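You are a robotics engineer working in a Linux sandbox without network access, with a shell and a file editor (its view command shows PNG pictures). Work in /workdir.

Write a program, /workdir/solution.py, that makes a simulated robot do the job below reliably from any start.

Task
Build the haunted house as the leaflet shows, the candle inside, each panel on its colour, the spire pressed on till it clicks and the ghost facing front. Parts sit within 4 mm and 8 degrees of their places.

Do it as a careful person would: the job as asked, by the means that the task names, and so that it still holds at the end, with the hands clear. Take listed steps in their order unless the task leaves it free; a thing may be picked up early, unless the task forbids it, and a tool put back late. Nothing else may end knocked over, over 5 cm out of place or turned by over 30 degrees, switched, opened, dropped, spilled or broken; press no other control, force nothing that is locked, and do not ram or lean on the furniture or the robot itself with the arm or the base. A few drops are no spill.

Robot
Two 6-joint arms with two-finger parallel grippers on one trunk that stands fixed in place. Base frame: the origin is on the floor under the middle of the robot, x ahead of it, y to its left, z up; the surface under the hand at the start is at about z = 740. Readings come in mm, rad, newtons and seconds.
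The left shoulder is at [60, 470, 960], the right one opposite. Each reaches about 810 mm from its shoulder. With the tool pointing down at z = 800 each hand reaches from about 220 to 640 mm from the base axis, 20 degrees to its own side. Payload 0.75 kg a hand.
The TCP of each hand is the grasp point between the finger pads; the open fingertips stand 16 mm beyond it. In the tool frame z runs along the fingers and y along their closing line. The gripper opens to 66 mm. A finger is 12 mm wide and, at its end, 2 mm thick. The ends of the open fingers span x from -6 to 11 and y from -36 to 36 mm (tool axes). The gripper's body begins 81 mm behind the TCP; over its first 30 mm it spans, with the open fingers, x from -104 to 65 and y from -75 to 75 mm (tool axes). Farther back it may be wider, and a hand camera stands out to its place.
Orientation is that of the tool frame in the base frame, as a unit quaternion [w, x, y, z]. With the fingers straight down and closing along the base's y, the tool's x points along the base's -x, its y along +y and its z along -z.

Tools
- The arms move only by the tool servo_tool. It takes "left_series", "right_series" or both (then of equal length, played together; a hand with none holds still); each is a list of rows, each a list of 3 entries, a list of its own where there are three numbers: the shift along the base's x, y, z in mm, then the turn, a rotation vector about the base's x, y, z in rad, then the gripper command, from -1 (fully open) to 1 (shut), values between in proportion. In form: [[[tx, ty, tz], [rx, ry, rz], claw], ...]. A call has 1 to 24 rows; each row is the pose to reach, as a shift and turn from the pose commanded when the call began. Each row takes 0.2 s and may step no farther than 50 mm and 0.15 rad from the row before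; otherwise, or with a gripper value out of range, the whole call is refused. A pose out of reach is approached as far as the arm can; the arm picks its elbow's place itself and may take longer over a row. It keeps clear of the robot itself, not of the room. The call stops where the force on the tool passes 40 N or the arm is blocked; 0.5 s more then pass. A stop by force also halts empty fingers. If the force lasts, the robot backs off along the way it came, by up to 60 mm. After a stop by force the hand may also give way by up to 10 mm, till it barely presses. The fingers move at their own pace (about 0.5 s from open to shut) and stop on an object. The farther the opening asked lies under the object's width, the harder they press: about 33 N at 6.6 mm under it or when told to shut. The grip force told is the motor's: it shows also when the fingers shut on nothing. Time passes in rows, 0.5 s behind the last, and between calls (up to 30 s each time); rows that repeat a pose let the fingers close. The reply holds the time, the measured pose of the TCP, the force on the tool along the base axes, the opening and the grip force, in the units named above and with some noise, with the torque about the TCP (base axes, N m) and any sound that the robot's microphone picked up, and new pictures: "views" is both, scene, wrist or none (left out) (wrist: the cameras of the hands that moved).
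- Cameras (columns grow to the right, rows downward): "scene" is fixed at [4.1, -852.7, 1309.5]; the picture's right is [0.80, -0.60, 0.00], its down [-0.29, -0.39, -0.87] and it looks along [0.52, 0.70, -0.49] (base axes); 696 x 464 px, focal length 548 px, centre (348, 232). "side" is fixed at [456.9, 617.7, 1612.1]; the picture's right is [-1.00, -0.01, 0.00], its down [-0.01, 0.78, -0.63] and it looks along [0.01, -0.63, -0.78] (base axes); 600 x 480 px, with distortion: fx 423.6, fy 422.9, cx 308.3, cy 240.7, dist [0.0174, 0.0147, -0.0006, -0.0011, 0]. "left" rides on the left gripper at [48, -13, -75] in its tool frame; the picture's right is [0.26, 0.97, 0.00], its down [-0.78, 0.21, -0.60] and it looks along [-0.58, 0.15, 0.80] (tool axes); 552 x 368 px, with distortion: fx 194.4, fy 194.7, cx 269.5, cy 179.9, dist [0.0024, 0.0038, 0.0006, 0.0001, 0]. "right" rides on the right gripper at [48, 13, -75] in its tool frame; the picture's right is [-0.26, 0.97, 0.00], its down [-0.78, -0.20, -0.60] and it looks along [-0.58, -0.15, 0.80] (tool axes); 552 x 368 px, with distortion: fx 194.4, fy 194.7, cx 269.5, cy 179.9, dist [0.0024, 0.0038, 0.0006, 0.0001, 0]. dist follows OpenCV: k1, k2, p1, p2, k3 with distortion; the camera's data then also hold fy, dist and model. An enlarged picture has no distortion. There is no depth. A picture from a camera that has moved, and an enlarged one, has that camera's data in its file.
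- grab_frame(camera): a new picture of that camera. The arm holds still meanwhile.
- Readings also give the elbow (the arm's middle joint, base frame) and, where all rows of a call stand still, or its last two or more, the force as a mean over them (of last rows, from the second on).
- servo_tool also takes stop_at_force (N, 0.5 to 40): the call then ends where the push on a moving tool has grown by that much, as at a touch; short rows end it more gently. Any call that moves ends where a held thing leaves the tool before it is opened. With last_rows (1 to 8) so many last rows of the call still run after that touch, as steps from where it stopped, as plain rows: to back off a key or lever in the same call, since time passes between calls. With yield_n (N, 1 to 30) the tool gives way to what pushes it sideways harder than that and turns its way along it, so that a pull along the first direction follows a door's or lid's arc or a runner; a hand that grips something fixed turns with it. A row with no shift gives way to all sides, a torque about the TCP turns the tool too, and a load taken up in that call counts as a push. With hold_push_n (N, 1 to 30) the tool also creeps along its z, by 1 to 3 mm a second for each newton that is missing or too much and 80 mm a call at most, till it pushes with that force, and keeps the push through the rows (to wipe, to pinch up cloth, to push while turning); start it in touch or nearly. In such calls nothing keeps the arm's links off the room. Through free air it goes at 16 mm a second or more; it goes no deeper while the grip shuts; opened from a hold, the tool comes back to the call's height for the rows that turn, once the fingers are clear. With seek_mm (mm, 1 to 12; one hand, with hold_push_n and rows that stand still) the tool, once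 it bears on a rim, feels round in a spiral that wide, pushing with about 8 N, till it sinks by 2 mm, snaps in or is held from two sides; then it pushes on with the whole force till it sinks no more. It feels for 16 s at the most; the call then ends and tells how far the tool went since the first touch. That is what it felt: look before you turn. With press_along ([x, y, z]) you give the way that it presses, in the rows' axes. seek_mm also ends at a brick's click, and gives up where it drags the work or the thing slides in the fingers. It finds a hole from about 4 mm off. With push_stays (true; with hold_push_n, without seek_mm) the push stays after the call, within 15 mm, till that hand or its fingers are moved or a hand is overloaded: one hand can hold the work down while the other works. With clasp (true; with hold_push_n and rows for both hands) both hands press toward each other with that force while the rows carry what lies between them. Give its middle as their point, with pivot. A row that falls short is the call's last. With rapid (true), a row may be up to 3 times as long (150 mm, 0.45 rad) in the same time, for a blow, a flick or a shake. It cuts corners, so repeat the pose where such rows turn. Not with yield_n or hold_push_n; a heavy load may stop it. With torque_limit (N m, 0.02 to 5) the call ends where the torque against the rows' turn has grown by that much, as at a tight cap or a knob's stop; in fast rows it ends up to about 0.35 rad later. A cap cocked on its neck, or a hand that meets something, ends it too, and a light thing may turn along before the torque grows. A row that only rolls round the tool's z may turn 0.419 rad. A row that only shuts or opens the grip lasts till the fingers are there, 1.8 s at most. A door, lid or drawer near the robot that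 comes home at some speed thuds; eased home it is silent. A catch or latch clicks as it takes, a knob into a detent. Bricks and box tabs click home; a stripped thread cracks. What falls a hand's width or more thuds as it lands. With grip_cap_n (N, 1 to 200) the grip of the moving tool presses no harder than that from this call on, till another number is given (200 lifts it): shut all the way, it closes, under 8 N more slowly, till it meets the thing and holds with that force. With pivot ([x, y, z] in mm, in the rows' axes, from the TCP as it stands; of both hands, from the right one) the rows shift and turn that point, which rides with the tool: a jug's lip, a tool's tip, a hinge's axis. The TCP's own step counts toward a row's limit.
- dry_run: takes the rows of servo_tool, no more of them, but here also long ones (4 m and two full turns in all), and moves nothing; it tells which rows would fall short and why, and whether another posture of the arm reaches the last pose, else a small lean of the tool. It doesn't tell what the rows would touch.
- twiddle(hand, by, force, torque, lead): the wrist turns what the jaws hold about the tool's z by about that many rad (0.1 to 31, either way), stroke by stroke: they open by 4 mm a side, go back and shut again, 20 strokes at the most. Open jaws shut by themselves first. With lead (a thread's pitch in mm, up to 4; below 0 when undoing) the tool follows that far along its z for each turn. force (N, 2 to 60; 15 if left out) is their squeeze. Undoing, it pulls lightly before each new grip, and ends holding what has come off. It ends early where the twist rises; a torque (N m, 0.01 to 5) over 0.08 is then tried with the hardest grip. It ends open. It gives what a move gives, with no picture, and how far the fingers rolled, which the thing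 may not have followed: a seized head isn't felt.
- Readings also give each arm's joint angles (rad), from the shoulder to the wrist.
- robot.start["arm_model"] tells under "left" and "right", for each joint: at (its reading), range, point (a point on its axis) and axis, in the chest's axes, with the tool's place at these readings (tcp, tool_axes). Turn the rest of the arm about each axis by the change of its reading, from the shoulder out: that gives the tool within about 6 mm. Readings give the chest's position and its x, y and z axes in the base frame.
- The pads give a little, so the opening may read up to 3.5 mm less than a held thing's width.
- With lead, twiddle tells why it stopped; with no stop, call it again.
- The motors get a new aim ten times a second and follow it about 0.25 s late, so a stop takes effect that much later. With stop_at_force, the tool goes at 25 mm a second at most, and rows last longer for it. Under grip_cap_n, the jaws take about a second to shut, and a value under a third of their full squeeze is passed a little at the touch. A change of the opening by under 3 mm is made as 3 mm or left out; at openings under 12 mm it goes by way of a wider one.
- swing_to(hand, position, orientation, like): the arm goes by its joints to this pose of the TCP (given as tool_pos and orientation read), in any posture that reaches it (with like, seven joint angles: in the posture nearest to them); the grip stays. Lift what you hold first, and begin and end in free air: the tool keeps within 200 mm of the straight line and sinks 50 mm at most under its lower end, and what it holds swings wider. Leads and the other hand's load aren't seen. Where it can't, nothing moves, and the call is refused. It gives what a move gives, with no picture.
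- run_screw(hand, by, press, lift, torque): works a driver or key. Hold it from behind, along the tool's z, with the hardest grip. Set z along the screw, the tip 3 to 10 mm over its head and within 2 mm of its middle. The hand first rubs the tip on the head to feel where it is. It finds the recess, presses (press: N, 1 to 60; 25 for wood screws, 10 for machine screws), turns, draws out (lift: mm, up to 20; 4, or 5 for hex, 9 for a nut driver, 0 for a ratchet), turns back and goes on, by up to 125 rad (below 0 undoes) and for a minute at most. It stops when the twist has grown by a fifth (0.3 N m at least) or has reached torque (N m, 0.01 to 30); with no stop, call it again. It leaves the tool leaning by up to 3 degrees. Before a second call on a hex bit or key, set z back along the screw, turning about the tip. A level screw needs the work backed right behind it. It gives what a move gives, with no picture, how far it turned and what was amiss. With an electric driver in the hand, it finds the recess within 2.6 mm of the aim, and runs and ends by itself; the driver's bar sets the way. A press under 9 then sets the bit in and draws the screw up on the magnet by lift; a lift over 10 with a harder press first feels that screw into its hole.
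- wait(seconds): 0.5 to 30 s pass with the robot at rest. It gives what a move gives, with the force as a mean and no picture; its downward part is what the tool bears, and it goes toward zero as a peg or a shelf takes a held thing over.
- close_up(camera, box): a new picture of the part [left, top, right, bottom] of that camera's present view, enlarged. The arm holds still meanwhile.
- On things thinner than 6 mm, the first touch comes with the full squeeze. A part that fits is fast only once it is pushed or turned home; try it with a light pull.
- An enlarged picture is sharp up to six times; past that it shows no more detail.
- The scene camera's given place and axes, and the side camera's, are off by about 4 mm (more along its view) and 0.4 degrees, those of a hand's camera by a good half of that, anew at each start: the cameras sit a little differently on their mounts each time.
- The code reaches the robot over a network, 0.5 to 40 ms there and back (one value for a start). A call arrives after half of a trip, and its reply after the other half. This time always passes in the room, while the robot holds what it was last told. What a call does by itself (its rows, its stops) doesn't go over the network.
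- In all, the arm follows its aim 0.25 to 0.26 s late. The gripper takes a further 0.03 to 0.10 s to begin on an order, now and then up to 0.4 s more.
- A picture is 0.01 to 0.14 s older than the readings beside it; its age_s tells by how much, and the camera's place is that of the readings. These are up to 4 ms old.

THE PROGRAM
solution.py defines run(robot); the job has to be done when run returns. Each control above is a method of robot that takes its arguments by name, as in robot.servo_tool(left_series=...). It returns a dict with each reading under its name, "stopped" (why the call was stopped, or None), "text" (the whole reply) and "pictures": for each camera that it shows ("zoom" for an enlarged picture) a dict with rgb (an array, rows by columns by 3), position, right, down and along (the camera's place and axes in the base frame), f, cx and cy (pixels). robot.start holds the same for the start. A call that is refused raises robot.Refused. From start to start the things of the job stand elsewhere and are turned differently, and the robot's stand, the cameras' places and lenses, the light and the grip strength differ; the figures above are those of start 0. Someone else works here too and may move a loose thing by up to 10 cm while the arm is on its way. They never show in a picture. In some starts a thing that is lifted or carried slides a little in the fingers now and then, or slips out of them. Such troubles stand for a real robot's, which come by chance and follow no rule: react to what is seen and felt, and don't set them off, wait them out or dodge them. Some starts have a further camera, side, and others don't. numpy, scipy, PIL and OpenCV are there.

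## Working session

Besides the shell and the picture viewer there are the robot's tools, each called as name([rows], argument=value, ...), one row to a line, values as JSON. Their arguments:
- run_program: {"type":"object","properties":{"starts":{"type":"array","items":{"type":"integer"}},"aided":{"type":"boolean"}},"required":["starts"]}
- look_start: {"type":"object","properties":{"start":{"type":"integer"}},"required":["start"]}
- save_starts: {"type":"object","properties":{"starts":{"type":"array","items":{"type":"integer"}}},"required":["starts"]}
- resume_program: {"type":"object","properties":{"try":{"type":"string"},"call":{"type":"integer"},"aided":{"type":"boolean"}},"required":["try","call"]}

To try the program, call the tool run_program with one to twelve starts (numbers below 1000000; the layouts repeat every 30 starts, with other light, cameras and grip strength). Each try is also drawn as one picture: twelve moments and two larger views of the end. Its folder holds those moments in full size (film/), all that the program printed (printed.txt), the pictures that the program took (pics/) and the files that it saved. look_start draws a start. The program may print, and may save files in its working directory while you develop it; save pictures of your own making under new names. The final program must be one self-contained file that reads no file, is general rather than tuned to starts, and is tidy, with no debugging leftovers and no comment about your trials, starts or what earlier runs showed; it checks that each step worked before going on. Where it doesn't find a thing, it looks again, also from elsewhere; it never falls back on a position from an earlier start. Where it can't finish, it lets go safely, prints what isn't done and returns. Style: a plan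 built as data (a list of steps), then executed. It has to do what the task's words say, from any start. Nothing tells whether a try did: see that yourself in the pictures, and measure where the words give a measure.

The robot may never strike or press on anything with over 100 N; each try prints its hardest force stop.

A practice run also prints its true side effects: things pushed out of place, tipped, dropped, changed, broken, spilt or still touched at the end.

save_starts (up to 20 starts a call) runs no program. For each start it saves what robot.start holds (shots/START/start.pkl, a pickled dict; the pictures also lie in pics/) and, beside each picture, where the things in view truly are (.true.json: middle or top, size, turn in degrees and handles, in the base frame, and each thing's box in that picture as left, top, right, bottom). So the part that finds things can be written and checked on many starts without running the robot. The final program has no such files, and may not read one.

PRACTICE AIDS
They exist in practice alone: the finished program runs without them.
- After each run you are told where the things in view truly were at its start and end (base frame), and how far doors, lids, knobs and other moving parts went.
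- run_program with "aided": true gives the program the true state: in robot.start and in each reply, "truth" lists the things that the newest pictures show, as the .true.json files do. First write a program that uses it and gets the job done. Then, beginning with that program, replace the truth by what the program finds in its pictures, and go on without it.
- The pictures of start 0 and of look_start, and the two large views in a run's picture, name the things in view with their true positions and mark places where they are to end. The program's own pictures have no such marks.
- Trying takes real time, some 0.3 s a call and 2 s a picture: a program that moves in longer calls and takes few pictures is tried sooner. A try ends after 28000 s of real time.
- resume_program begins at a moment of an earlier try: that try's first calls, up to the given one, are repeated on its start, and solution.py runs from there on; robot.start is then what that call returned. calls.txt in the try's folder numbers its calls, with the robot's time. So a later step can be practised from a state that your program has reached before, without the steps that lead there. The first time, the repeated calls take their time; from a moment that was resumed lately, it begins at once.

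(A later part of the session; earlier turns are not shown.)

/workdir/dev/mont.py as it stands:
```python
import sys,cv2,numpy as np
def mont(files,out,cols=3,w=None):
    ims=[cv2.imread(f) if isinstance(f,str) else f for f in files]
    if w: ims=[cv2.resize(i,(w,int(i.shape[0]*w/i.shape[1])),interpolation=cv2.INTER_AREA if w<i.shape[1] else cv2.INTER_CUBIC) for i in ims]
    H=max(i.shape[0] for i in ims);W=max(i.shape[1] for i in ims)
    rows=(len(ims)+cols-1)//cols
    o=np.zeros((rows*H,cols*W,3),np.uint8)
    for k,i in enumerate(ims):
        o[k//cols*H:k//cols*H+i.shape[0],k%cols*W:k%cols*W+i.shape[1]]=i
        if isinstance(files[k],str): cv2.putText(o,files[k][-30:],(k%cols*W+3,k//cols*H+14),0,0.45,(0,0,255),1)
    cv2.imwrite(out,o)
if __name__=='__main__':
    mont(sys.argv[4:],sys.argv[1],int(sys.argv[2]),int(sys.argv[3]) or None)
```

```bash
cd /workdir && ls runs/032_start154 runs/032_start154/state | head -80 && wc -l runs/032_start154/log.txt && cat runs/032_start154/printed.txt | tail -40
```

```text
runs/032_start154:
calls.txt
film
film.png
fit
follow.pkl
log.txt
pics
printed.txt
solution.py
state

runs/032_start154/state:
0000_survey_base.pkl
0086_install_candle.pkl
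0118_slide_base.pkl
0170_install_post_1.pkl
0206_install_post_2.pkl
0246_install_post_3.pkl
0277_install_post_4.pkl
0308_install_yellow_panel.pkl
0308_slide_panel_rack.pkl
0346_install_green_panel.pkl
0384_install_orange_panel.pkl
0428_install_purple_panel.pkl
0466_install_ceiling.pkl
0499_install_roof.pkl
0538_install_spire.pkl
0573_install_pumpkin.pkl
0651_install_ghost.pkl
1177 runs/032_start154/log.txt
the right arm cannot follow its line; trying again
there is no way to move the ghost; trying again
there is no way to move the ghost; trying again
there is no way to move the ghost; trying again
the ghost is not where it was; trying again
the ghost is not where it was; trying again
the ghost has slid in the fingers; trying again
the ghost has slid in the fingers; trying again
the ghost has slid in the fingers; trying again
the ghost has slid in the fingers; trying again
the ghost slipped out; trying again
there is no way to move the ghost; trying again
Stopped: the ghost is not in its place. Not done: install ghost, install tree, install fence 1, install fence 2, inspect base
time 2009 cpu 269
```

```bash
cd /workdir && awk '/===== install ghost/{f=1} f' runs/032_start154/log.txt | cut -c1-170 | grep -v ' miss [16] \| miss 16 \| miss 10 ' | head -230
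```

```text
1231 ===== install ghost 651 cpu 88
1232 route ghost inf 14.0 [('left', array([412., 146., 772.]), array([ 3.,  0., 29.]))]
1232 route ghost inf 6.0 [('left', array([412., 146., 772.]), array([ 3.,  0., 29.]))]
1233 route ghost 6.5 14.0 [('right', array([414., -63., 784.]), array([-3.,  0., 30.]))]
1245   p209 r ghost sh 1.00 n 57 su 0 [ 0.2  0.9 -0.  -0.1 -0.  -0. ]
1247   p210 r ghost sh 1.00 n 60 su 0 [-0.1  0.1 -0.2 -0.1  0.2  0. ]
1248   p211 r ghost sh 0.99 n 62 su 0 [ 0.2  0.1 -0.3 -0.1  0.  -0. ]
1250 reach miss [ 1.5  0.5 -0.3] [-0.3 -0.3 -0.2]
1251 grip 26.6 [ 1.5  0.  -0.3 -0.  -0.2  0. ]
1254 lifted [ 1.   0.1 31.4] [-0.9  0.  -3.5]
1255   p212 r ghost sh 0.87 n 30 su 0 [ 0.1  0.1 -0.7 -0.6  0.1 -0.2]
1273   p213 l base sh 0.99 n 175 su 1 [ 0.3 -0.2 -0.3  0.1  0.1  0. ]
1273   p213 l ghost sh 0.95 n 58 su 0 [-0.3  0.   0.8  0.   0.3 -0.1]
1273   p213 l ghost sh 0.94 n 111 su 1 [-0.2 -0.6 -0.  -0.7  0.2  0.3]
1274   p214 r base sh 0.98 n 86 su 0 [-0.2  0.1  0.   0.   0.1  0.1]
1274   p214 r ghost sh 0.77 n 74 su 1 [ 0.1  0.4  0.4 -0.2 -0.   0. ]
1274 TROUBLE the right arm cannot follow its line
1275 route ghost inf 14.0 [('left', array([412., 146., 772.]), array([ 3.,  0., 29.]))]
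1276 route ghost inf 6.0 [('left', array([412., 146., 772.]), array([ 3.,  0., 29.]))]
1289 route ghost inf 14.0 [('left', array([307., 161., 784.]), array([ 3.,  0., 29.]))]
1302 route ghost inf 6.0 [('left', array([307., 161., 784.]), array([ 3.,  0., 29.]))]
1302 TROUBLE there is no way to move the ghost
1302 route ghost inf 14.0 [('left', array([412., 146., 772.]), array([ 3.,  0., 29.]))]
1303 route ghost inf 6.0 [('left', array([412., 146., 772.]), array([ 3.,  0., 29.]))]
1314 route ghost inf 14.0 [('left', array([307., 161., 784.]), array([ 3.,  0., 29.]))]
1328 route ghost inf 6.0 [('left', array([307., 161., 784.]), array([ 3.,  0., 29.]))]
1328 TROUBLE there is no way to move the ghost
1328 route ghost inf 14.0 [('left', array([412., 146., 772.]), array([ 3.,  0., 29.]))]
1329 route ghost inf 6.0 [('left', array([412., 146., 772.]), array([ 3.,  0., 29.]))]
1340 route ghost inf 14.0 [('left', array([307., 161., 784.]), array([ 3.,  0., 29.]))]
1354 route ghost inf 6.0 [('left', array([307., 161., 784.]), array([ 3.,  0., 29.]))]
1354 TROUBLE there is no way to move the ghost
1365 route ghost inf 14.0 [('left', array([307., 161., 784.]), array([ 3.,  0., 29.]))]
1377 route ghost inf 6.0 [('left', array([307., 161., 784.]), array([ 3.,  0., 29.]))]
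1390 route ghost inf 14.0 [('left', array([307., 161., 784.]), array([ 3.,  0., 29.]))]
1401 route ghost inf 6.0 [('left', array([307., 161., 784.]), array([ 3.,  0., 29.]))]
1442   p215 r ghost sh 0.24 n 24 su 1 [-0.6 -1.3 -0.6  0.1  0.2  0.8]
1442   p215 r ghost sh 0.65 n 46 su 5 [-7.4 -1.5 -1.7 -0.1  0.7  0.1]
1442   p215 r ghost sh 0.41 n 28 su 1 [-3.7 -2.2 -0.5  0.1  0.3  2.5]
1442   p215 r ghost sh 0.00 n 0 su 0 [0. 0. 0. 0. 0. 0.]
1443   p215 r ghost sh 0.22 n 18 su 0 [-1.3 -2.2 -0.1  0.  -0.   0. ]
1443   p215 r ghost sh 0.23 n 19 su 1 [-1.9 -3.  -0.  -0.1 -0.  -2.9]
1443   p215 r ghost sh 0.28 n 13 su 0 [ 0.6 -1.4  0.  -0.1 -0.   0.3]
1443   p215 r ghost sh 0.68 n 40 su 3 [-1.2 -4.3 -0.1  0.1  0.4  9.4]
1443   p215 r ghost sh 0.35 n 16 su 3 [ 7.3  2.1  0.1 -0.   0.1  7.7]
1443   p215 r ghost sh 0.03 n 5 su 1 [ 2.4  5.8  0.1 -0.  -0.   1.5]
1443   p215 r ghost sh 0.72 n 44 su 0 [ 0.  -0.1  0.  -0.1  0.2  0.1]
1444 route ghost 7.0 14.0 [('right', array([552.,  30., 752.]), array([ 0.,  3., 32.])), ('left', array([412., 146., 772.]), array([ 1., -1., 33.]))]
1450   p216 r ghost sh 0.70 n 83 su 1 [ 0.8 -0.5 -0.3  0.1  0.3 -0.4]
1450   p216 r ghost sh 0.70 n 83 su 0 [ 0.8 -0.5 -0.3  0.2  0.2 -0.4]
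1450   p216 r ghost sh 0.74 n 84 su 0 [ 0.8 -0.6 -0.4  0.3  0.2 -0.3]
1452   p217 r ghost sh 0.60 n 74 su 1 [-0.5  0.9 -0.4 -0.4  0.3 -0.1]
1452   p217 r ghost sh 0.60 n 75 su 0 [-0.6  1.  -0.3 -0.5  0.2 -0.3]
1452   p217 r ghost sh 0.66 n 75 su 1 [-0.5  1.  -0.6 -0.3  0.3 -0.3]
1453   p218 r ghost sh 0.58 n 67 su 1 [ 0.1 -0.5 -0.3 -0.2  0.2  0.1]
1453   p218 r ghost sh 0.61 n 67 su 1 [ 0.1 -0.6 -0.4 -0.2  0.2  0.1]
1453   p218 r ghost sh 0.61 n 70 su 0 [ 0.1 -0.6 -0.4 -0.1  0.2  0.2]
1455 reach miss [0.2 1.5 0.9] [-0.2  0.1 -0.1]
1457 grip 27.4 [0.2 0.  0.9 0.  0.1 0. ]
1458 lifted [-0.7 -0.2 31. ] [ 3.2  2.3 -2. ]
1459   p219 r ghost sh 0.69 n 50 su 1 [ 0.6 -0.2 -2.   0.1 -1.1  0.7]
1459   p219 r ghost sh 0.76 n 48 su 1 [ 0.3 -0.3 -3.9  0.1 -4.2  0.9]
1473   p220 l ghost sh 0.44 n 59 su 1 [-0.3  1.   0.1  1.5 -0.1 -0.6]
1473   p220 l ghost sh 0.45 n 60 su 0 [ 0.   1.3 -0.1  2.2 -0.3 -0.6]
1473   p220 l ghost sh 0.53 n 76 su 3 [ 1.  -0.8 -0.3 -0.2 -1.5 -7.6]
1474   p221 r ghost sh 0.69 n 34 su 0 [ 0.5  0.7  0.1 -0.  -0.1 -0.1]
1474   p221 r ghost sh 0.76 n 42 su 0 [ 0.  -0.3 -0.1 -2.1  0.8 -0.3]
1474   p221 r ghost sh 0.68 n 37 su 0 [ 0.6  1.1  0.1 -0.1  0.1 -1.3]
1478   p222 l ghost sh 0.51 n 68 su 1 [-0.   0.7 -0.2  1.4 -0.6 -0.7]
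1478   p222 l ghost sh 0.52 n 70 su 3 [ 1.7 -1.2 -0.7 -0.4 -2.3 -2.2]
1478   p222 l ghost sh 0.60 n 81 su 2 [ 1.2 -1.2 -0.7 -0.3 -1.9 -6.1]
1479   p223 r ghost sh 0.59 n 34 su 0 [ 0.2  0.3 -0.  -0.2 -0.1 -0.1]
1479   p223 r ghost sh 0.69 n 36 su 0 [ 0.2  0.1 -0.2 -1.2  0.5 -0.3]
1479   p223 r ghost sh 0.64 n 32 su 0 [ 0.9  1.5  0.3  2.2 -1.7 -0.6]
1481 miss 3 [ 0.4 -0.1 -3.7] [-0.1  0.1 -0.1]
1482    at 0 left [-0.3  0.2  0.6] [-4.1 -2.8  2. ]
1483    at 0 left [-0.3  0.3  0.5] [-2.6 -2.5  5.9]
1484   p224 l ghost sh 0.57 n 70 su 1 [-0.3  0.9  0.   1.6 -0.4 -0.8]
1484   p224 l ghost sh 0.46 n 65 su 0 [ 0.8  0.1 -0.4  1.2 -1.5 -0.3]
1484   p224 l ghost sh 0.57 n 80 su 3 [ 0.8 -1.2 -0.5 -0.4 -1.3 -7.5]
1484 is down [-0.2  0.9  0.5  1.2 -0.5 -0.5]
1488   p225 l ghost sh 0.39 n 94 su 2 [-1.3  1.4  0.9  0.9  0.6 -0.3]
1488   p225 l ghost sh 0.43 n 112 su 5 [ 0.2 -0.   1.1 -1.1 -1.8 -9.4]
1488   p225 l ghost sh 0.54 n 128 su 3 [ -0.8   0.6   1.4  -0.7  -0.6 -16.5]
1488 TROUBLE the ghost is not where it was
1496   p226 l ghost sh 0.30 n 56 su 0 [-0.4  0.2 -0.2  0.4 -0.1 -0.1]
1497   p226 l ghost sh 0.37 n 60 su 0 [-0.9  1.   0.5  0.5  0.1 -0.3]
1497   p226 l ghost sh 0.50 n 69 su 2 [-0.6  0.3  0.1  0.2 -0.  -6. ]
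1497   p226 l ghost sh 0.96 n 81 su 0 [-0.  -0.6  0.1 -0.1 -0.3 -0.2]
1497   p226 l ghost sh 0.53 n 81 su 0 [ 0.2 -0.7  0.1 -0.2 -0.2 -0.2]
1497   p226 l ghost sh 0.67 n 80 su 0 [-0.7  0.4  0.1 -0.1 -0.2 -1.5]
1497   p226 l ghost sh 0.46 n 30 su 1 [ 4.7 -0.9  0.1 -0.1  0.   0.9]
1497   p226 l ghost sh 0.28 n 30 su 2 [-4.9  4.5 -0.1 -0.1 -0.1  4.6]
1497   p226 l ghost sh 0.15 n 13 su 5 [-12.   -4.6  -0.1  -0.   -0.    4.5]
1497   p226 l ghost sh 0.94 n 84 su 0 [ 0.  0.  0. -0. -0. -0.]
1499 route ghost 5.6 14.0 [('left', array([337., 240., 752.]), array([-1.,  1., 33.])), ('left', array([412., 146., 772.]), array([ 1., -0., 33.]))]
1504   p227 l ghost sh 0.97 n 97 su 0 [-0.   0.3  0.1 -0.  -0.  -0.5]
1506   p228 l ghost sh 0.00 n 0 su 0 [0. 0. 0. 0. 0. 0.]
1506   p228 l ghost sh 0.00 n 0 su 0 [0. 0. 0. 0. 0. 0.]
1506   p228 l ghost sh 0.00 n 0 su 0 [0. 0. 0. 0. 0. 0.]
1506 TROUBLE the ghost is not where it was
1511   p229 l ghost sh 0.00 n 0 su 0 [0. 0. 0. 0. 0. 0.]
1511   p229 l ghost sh 0.00 n 0 su 0 [0. 0. 0. 0. 0. 0.]
1511   p229 l ghost sh 0.00 n 0 su 0 [0. 0. 0. 0. 0. 0.]
1511   p229 l ghost sh 0.00 n 0 su 0 [0. 0. 0. 0. 0. 0.]
1511   p229 l ghost sh 0.42 n 61 su 3 [  1.5   0.5  -0.    0.1  -0.3 -12.1]
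1511   p229 l ghost sh 0.75 n 89 su 2 [-1.4 -0.5  0.2 -0.1  0.   9. ]
1511   p229 l ghost sh 0.37 n 89 su 1 [-0.3  2.4  0.2 -0.   0.1  6.2]
1511   p229 l ghost sh 0.31 n 34 su 0 [ 0.3 -0.4  0.1 -0.   0.  -3.1]
1511   p229 l ghost sh 0.28 n 23 su 0 [-1.1 -2.2  0.1 -0.   0.  -2.2]
1511   p229 l ghost sh 0.11 n 12 su 12 [ -8.8 -17.8   0.   -0.    0.    9.1]
1511   p229 l ghost sh 0.76 n 92 su 0 [-0.2  0.1  0.2 -0.   0.   0.6]
1512 route ghost 0.2 14.0 [('left', array([412., 146., 772.]), array([ 1., -0., 33.]))]
1516   p230 l ghost sh 0.62 n 101 su 1 [0.9 0.9 0.3 0.  0.  0.1]
1516   p230 l ghost sh 0.62 n 102 su 1 [0.9 0.9 0.4 0.1 0.  0.5]
1516   p230 l ghost sh 0.76 n 101 su 1 [0.8 1.  0.5 0.1 0.1 0.6]
1519   p231 l ghost sh 0.72 n 93 su 0 [-0.4 -0.   0.3  0.   0.   0.3]
1519   p231 l ghost sh 0.72 n 93 su 0 [-0.4  0.   0.3 -0.   0.   0.6]
1519   p231 l ghost sh 0.69 n 96 su 0 [-0.4 -0.   0.4 -0.   0.   1.2]
1520   p232 l ghost sh 0.70 n 92 su 1 [-0.4 -0.3  0.3  0.  -0.   0. ]
1520   p232 l ghost sh 0.73 n 91 su 0 [-0.4 -0.3  0.4  0.  -0.  -0. ]
1520   p232 l ghost sh 0.73 n 92 su 0 [-0.4 -0.3  0.3  0.  -0.   0. ]
1522 reach miss [-0.3  0.4  1.2] [-0.1  0.1  0.1]
1524 grip 27.0 [-0.3  0.   1.2  0.  -0.1 -0. ]
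1526 lifted [ 0.2 -0.1 31.5] [ 1.7 -1.1 -2.4]
1526   p233 l ghost sh 0.90 n 58 su 0 [ 0.2  0.2  0.5 -0.5 -0.4  0.2]
1540   p234 r base sh 0.83 n 85 su 0 [ 0.4  0.5  0.2  0.   0.  -0.2]
1540   p234 r base sh 0.83 n 89 su 0 [ 0.3  0.7  0.1  0.  -0.  -0.2]
1540   p234 r ghost sh 0.84 n 31 su 0 [-0.5  0.4 -0.1  0.3 -0.1  0.1]
1540   p234 r ghost sh 0.84 n 30 su 0 [-0.3  1.2 -0.4  1.7 -0.   0.5]
1540   p234 r ghost sh 0.93 n 30 su 0 [-0.3  0.7 -0.5 -0.9 -0.9  0. ]
1540   p235 l base sh 0.98 n 209 su 0 [-0.1  0.3 -0.1  0.1 -0.   0. ]
1541   p235 l ghost sh 0.92 n 57 su 0 [ 0.1  0.   0.2  0.2 -0.   0.1]
1544   p236 r base sh 0.84 n 78 su 0 [ 0.2  0.2  0.  -0.   0.  -0.1]
1544   p236 r base sh 0.84 n 78 su 0 [ 0.3  0.3 -0.  -0.   0.  -0.1]
1544   p236 r ghost sh 1.00 n 33 su 1 [ 0.5  0.7 -0.3  1.  -0.2  0. ]
1544   p237 l base sh 0.93 n 216 su 0 [ 0.3  0.   0.   0.  -0.   0. ]
1545   p237 l ghost sh 0.91 n 58 su 0 [-0.1 -0.5  0.3 -0.4  0.   0.1]
1547 miss 3 [ 0.3 -0.1 -3.8] [-0.3  0.   0.3]
1549    at 0 left [ 0.4 -3.3 11.9] [-4.8  1.5 18.1]
1552    at 0 left [-0.1 -3.9 11.1] [-4.2  1.1 19.2]
1555    at 0 left [-0.  -5.2 10.9] [-9.5  4.8 19. ]
1563   p238 r base sh 0.82 n 79 su 0 [-0.1  0.  -0.  -0.   0.  -0.1]
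1563   p238 r base sh 0.82 n 79 su 0 [-0.1  0.1 -0.  -0.   0.  -0.1]
1563   p238 r ghost sh 0.63 n 22 su 3 [ 0.1  1.6  1.4  1.  -0.2  0. ]
1563   p238 r ghost sh 0.63 n 38 su 4 [ 0.3  7.6 -0.1 13.8 -1.1  0. ]
1563   p238 r ghost sh 0.81 n 44 su 2 [ 0.   6.9  1.1 16.9  0.3  0.6]
1564   p239 l base sh 0.94 n 202 su 0 [ 0.2  0.2 -0.   0.   0.   0. ]
1564   p239 l ghost sh 0.89 n 52 su 0 [-0.1 -0.8  0.4  0.1 -0.1  0. ]
1564 TROUBLE the ghost has slid in the fingers
1564 route ghost 0.2 14.0 [('left', array([413., 146., 772.]), array([ 4.,  1., 32.]))]
1580   p240 r base sh 1.00 n 123 su 1 [-0.6  0.4  0.  -0.  -0.   0.2]
1580   p240 r ghost sh 1.00 n 68 su 0 [ 0.3  0.6  0.   0.4 -0.3 -0.2]
1581   p241 l base sh 0.90 n 180 su 1 [ 0.4  0.1  0.2 -0.  -0.1 -0.1]
1581   p241 l ghost sh 0.90 n 52 su 0 [-0.2 -0.  -0.1 -0.   0.1 -0.1]
1584   p242 r base sh 1.00 n 109 su 0 [ 0.   0.1  0.1 -0.  -0.   0.1]
1584   p242 r ghost sh 1.00 n 62 su 0 [ 0.   0.2 -0.1  0.2 -0.1 -0. ]
1584   p243 l base sh 0.96 n 212 su 0 [-0.1  0.  -0.  -0.  -0.  -0.1]
1584   p243 l ghost sh 0.89 n 46 su 0 [-0.2 -0.1 -0.  -0.   0.1  0. ]
1586 miss 3 [-0.3  0.2 -4.3] [-0.1  0.2 -0. ]
1589    at 0 left [ 2.1 -2.1 12.9] [-4.8  5.9 16.5]
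1593    at 0 left [ 3.7 -3.6 13. ] [-8.4  6.9 20.1]
1597    at 0 left [ 3.9 -3.7 12.9] [-1.7  2.  25.4]
1605   p244 r base sh 0.99 n 116 su 0 [ 0.1 -0.2  0.1 -0.  -0.   0. ]
1605   p244 r ghost sh 1.00 n 66 su 0 [ 0.2  0.2  0.1  0.3 -0.2  0. ]
1606   p245 l base sh 0.99 n 205 su 0 [ 0.2  0.1  0.2 -0.  -0.  -0.1]
1606   p245 l ghost sh 0.86 n 50 su 0 [-0.1 -0.  -0.  -0.   0.1 -0. ]
1608 miss 3 [ 1.4 -0.3 -1.4] [-0.2 -0.1  0.2]
1612   p246 r base sh 1.00 n 111 su 0 [ 0.2 -0.1  0.  -0.  -0.   0. ]
1612   p246 r ghost sh 1.00 n 59 su 0 [ 0.2  0.   0.2  0.  -0.2  0. ]
1612   p247 l base sh 0.98 n 214 su 0 [ 0.   0.2  0.1 -0.   0.   0. ]
1612   p247 l ghost sh 0.88 n 51 su 0 [-0.1 -0.1 -0.  -0.   0.1 -0.1]
1614 miss 3 [-1.2  0.5 -4.1] [ 0.1  0.2 -0. ]
1617    at 0 left [ 2.8 -2.5 13.2] [-4.4  5.3 17.3]
1621    at 0 left [ 2.9 -3.  13.1] [-3.7  4.6 20.9]
1625    at 0 left [ 3.2 -3.3 13.1] [-2.5  3.3 24.6]
1635   p248 r base sh 0.99 n 111 su 0 [-0.1  0.3  0.  -0.  -0.   0. ]
1635   p248 r ghost sh 1.00 n 71 su 1 [ 0.1  1.  -0.3  1.9 -0.4  0.1]
1635   p249 l base sh 0.96 n 210 su 0 [-0.1 -0.2  0.2 -0.  -0.  -0.1]
1635   p249 l ghost sh 0.89 n 47 su 0 [-0.1 -0.2  0.  -0.   0.1  0. ]
1638 miss 3 [-0.8  0.4 -4.2] [0.  0.2 0.1]
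1640    at 0 left [ 2.5 -2.6 12.9] [-5.1  3.8 16.5]
1644    at 0 left [ 2.8 -2.5 12.8] [-2.8  3.5 20.1]
1648    at 0 left [ 2.8 -3.  12.7] [-3.1  4.2 24.3]
1657   p250 r base sh 0.99 n 104 su 0 [ 0.4 -0.2  0.  -0.  -0.   0. ]
1657   p250 r ghost sh 0.95 n 69 su 5 [ 0.8  1.7  0.4  4.1 -0.9  0.2]
1657   p251 l base sh 0.99 n 215 su 0 [ 0.  -0.2  0.2 -0.  -0.  -0. ]
1657   p251 l ghost sh 0.88 n 43 su 0 [-0.  -0.  -0.1  0.  -0.  -0. ]
1657 TROUBLE the ghost has slid in the fingers
1669 route ghost 0.1 14.0 [('left', array([527.,  60., 752.]), array([ 5.,  1., 31.]))]
1702   p252 r ghost sh 0.77 n 64 su 0 [-0.3  0.7 -0.5  0.8 -0.3  0. ]
1702   p252 r ghost sh 0.76 n 63 su 0 [-0.3  1.2 -0.6  1.3 -0.4 -0.2]
1702   p252 r ghost sh 0.80 n 67 su 0 [-0.3  0.9 -0.6  0.5 -0.6 -0.7]
1702   p253 l ghost sh 0.65 n 49 su 1 [-0.2 -0.9 -0.6 -0.4  0.1 -0.1]
1705   p254 r ghost sh 0.84 n 65 su 0 [ 0.1  1.1  0.   1.  -0.2  0.1]
1705   p254 r ghost sh 0.83 n 64 su 0 [-0.   1.6  0.   1.9  0.   0.2]
1705   p254 r ghost sh 0.81 n 69 su 0 [-0.1  1.7 -0.1  1.  -0.1 -0.3]
1706   p255 l ghost sh 0.67 n 51 su 1 [-0.2 -0.9 -0.2 -0.3  0.1 -0. ]
1709 miss 3 [-0.1  0.3 -3.3] [0.1 0.1 0.2]
1710    at 0 left [-0.1  0.5  1.1] [-0.3  1.4  4.7]
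1711    at 0 left [0.2 0.3 1.1] [-1.6  1.5  4.9]
1711   p256 r ghost sh 0.80 n 78 su 1 [ 0.3  0.9 -0.5  0.3  0.1 -0. ]
1711   p256 r ghost sh 0.80 n 77 su 0 [ 0.2  1.2 -0.6  0.6  0.1 -0.1]
1711   p256 r ghost sh 0.84 n 78 su 0 [ 0.1  1.6 -0.5  2.   0.5 -0.3]
1711 is down [ 0.6  0.9  0.7  0.3 -0.2  0. ]
1715   p257 r ghost sh 0.73 n 97 su 0 [-0.4  0.2  0.6  0.3  0.2 -0.2]
1715   p257 r ghost sh 0.74 n 96 su 0 [-0.4  0.3  0.8  1.1  0.4 -0.5]
1715   p257 r ghost sh 0.78 n 96 su 1 [-0.8  1.5  1.5  6.9  2.   2.3]
1716   p258 l ghost sh 0.76 n 84 su 1 [ 0.1 -0.9 -0.3 -0.4  0.   0.1]
1716 route ghost 0.4 14.0 [('left', array([413., 146., 772.]), array([ 1.,  0., 33.]))]
1725   p259 l ghost sh 0.77 n 91 su 0 [ 0.2 -0.1  0.1 -0.3 -0.1  0. ]
1725   p259 l ghost sh 0.77 n 91 su 0 [ 0.2 -0.1  0.1 -0.3 -0.1  0.1]
1725   p259 l ghost sh 0.76 n 90 su 0 [ 0.2 -0.1  0.1 -0.3 -0.1  0.2]
1727   p260 l ghost sh 0.84 n 94 su 0 [-0.2 -0.4 -0.2 -0.3 -0.  -0.1]
1727   p260 l ghost sh 0.80 n 93 su 0 [-0.2 -0.4 -0.2 -0.3 -0.  -0.1]
1727   p260 l ghost sh 0.84 n 94 su 0 [-0.2 -0.4 -0.3 -0.3 -0.  -0.2]
1728   p261 l ghost sh 0.79 n 97 su 0 [ 0.1 -0.  -0.4 -0.1 -0.  -0. ]
1728   p261 l ghost sh 0.79 n 97 su 0 [ 0.1 -0.  -0.4 -0.1 -0.  -0. ]
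1728   p261 l ghost sh 0.79 n 97 su 0 [ 0.1 -0.  -0.4 -0.1 -0.  -0.1]
1730 reach miss [-0.5  0.2  0.8] [-0.1  0.4  0.1]
1731 grip 27.0 [-0.5  0.   0.8  0.  -0.  -0. ]
1733 lifted [-0.5 -0.5 30.2] [-0.4  0.  -2.4]
1734   p262 l ghost sh 0.72 n 57 su 0 [ 0.2 -0.6 -0.  -0.6  0.2 -0.1]
1734   p262 l ghost sh 0.84 n 61 su 0 [ 0.2 -0.6  0.  -0.6  0.3 -0.1]
1749   p263 r base sh 0.75 n 127 su 0 [-0.4 -0.5  0.   0.   0.  -0. ]
1749   p263 r base sh 0.74 n 123 su 0 [-0.4 -0.6  0.2  0.   0.  -0. ]
1749   p263 r ghost sh 0.71 n 40 su 0 [-0.3  0.6 -0.1  1.   0.4  0.1]
1749   p263 r ghost sh 0.79 n 48 su 0 [-0.3  1.2  0.   2.8  0.7 -0.2]
1749   p263 r ghost sh 0.67 n 40 su 0 [-0.2  1.3 -0.3  1.7  0.3 -0.2]
1750   p264 l base sh 0.99 n 185 su 0 [-0.1 -0.3  0.  -0.  -0.   0.1]
```

```bash
cd /workdir && ls runs/032_start154/fit | sed -n 1,4p; python dev/mont.py /tmp/m.png 4 480 runs/032_start154/fit/{209,213,214,215,216,218,220,222,225,226,227,229,230,233,234,235,236,240,242,243}.jpg
```

```text
001.jpg
001.pkl
002.jpg
002.pkl
```

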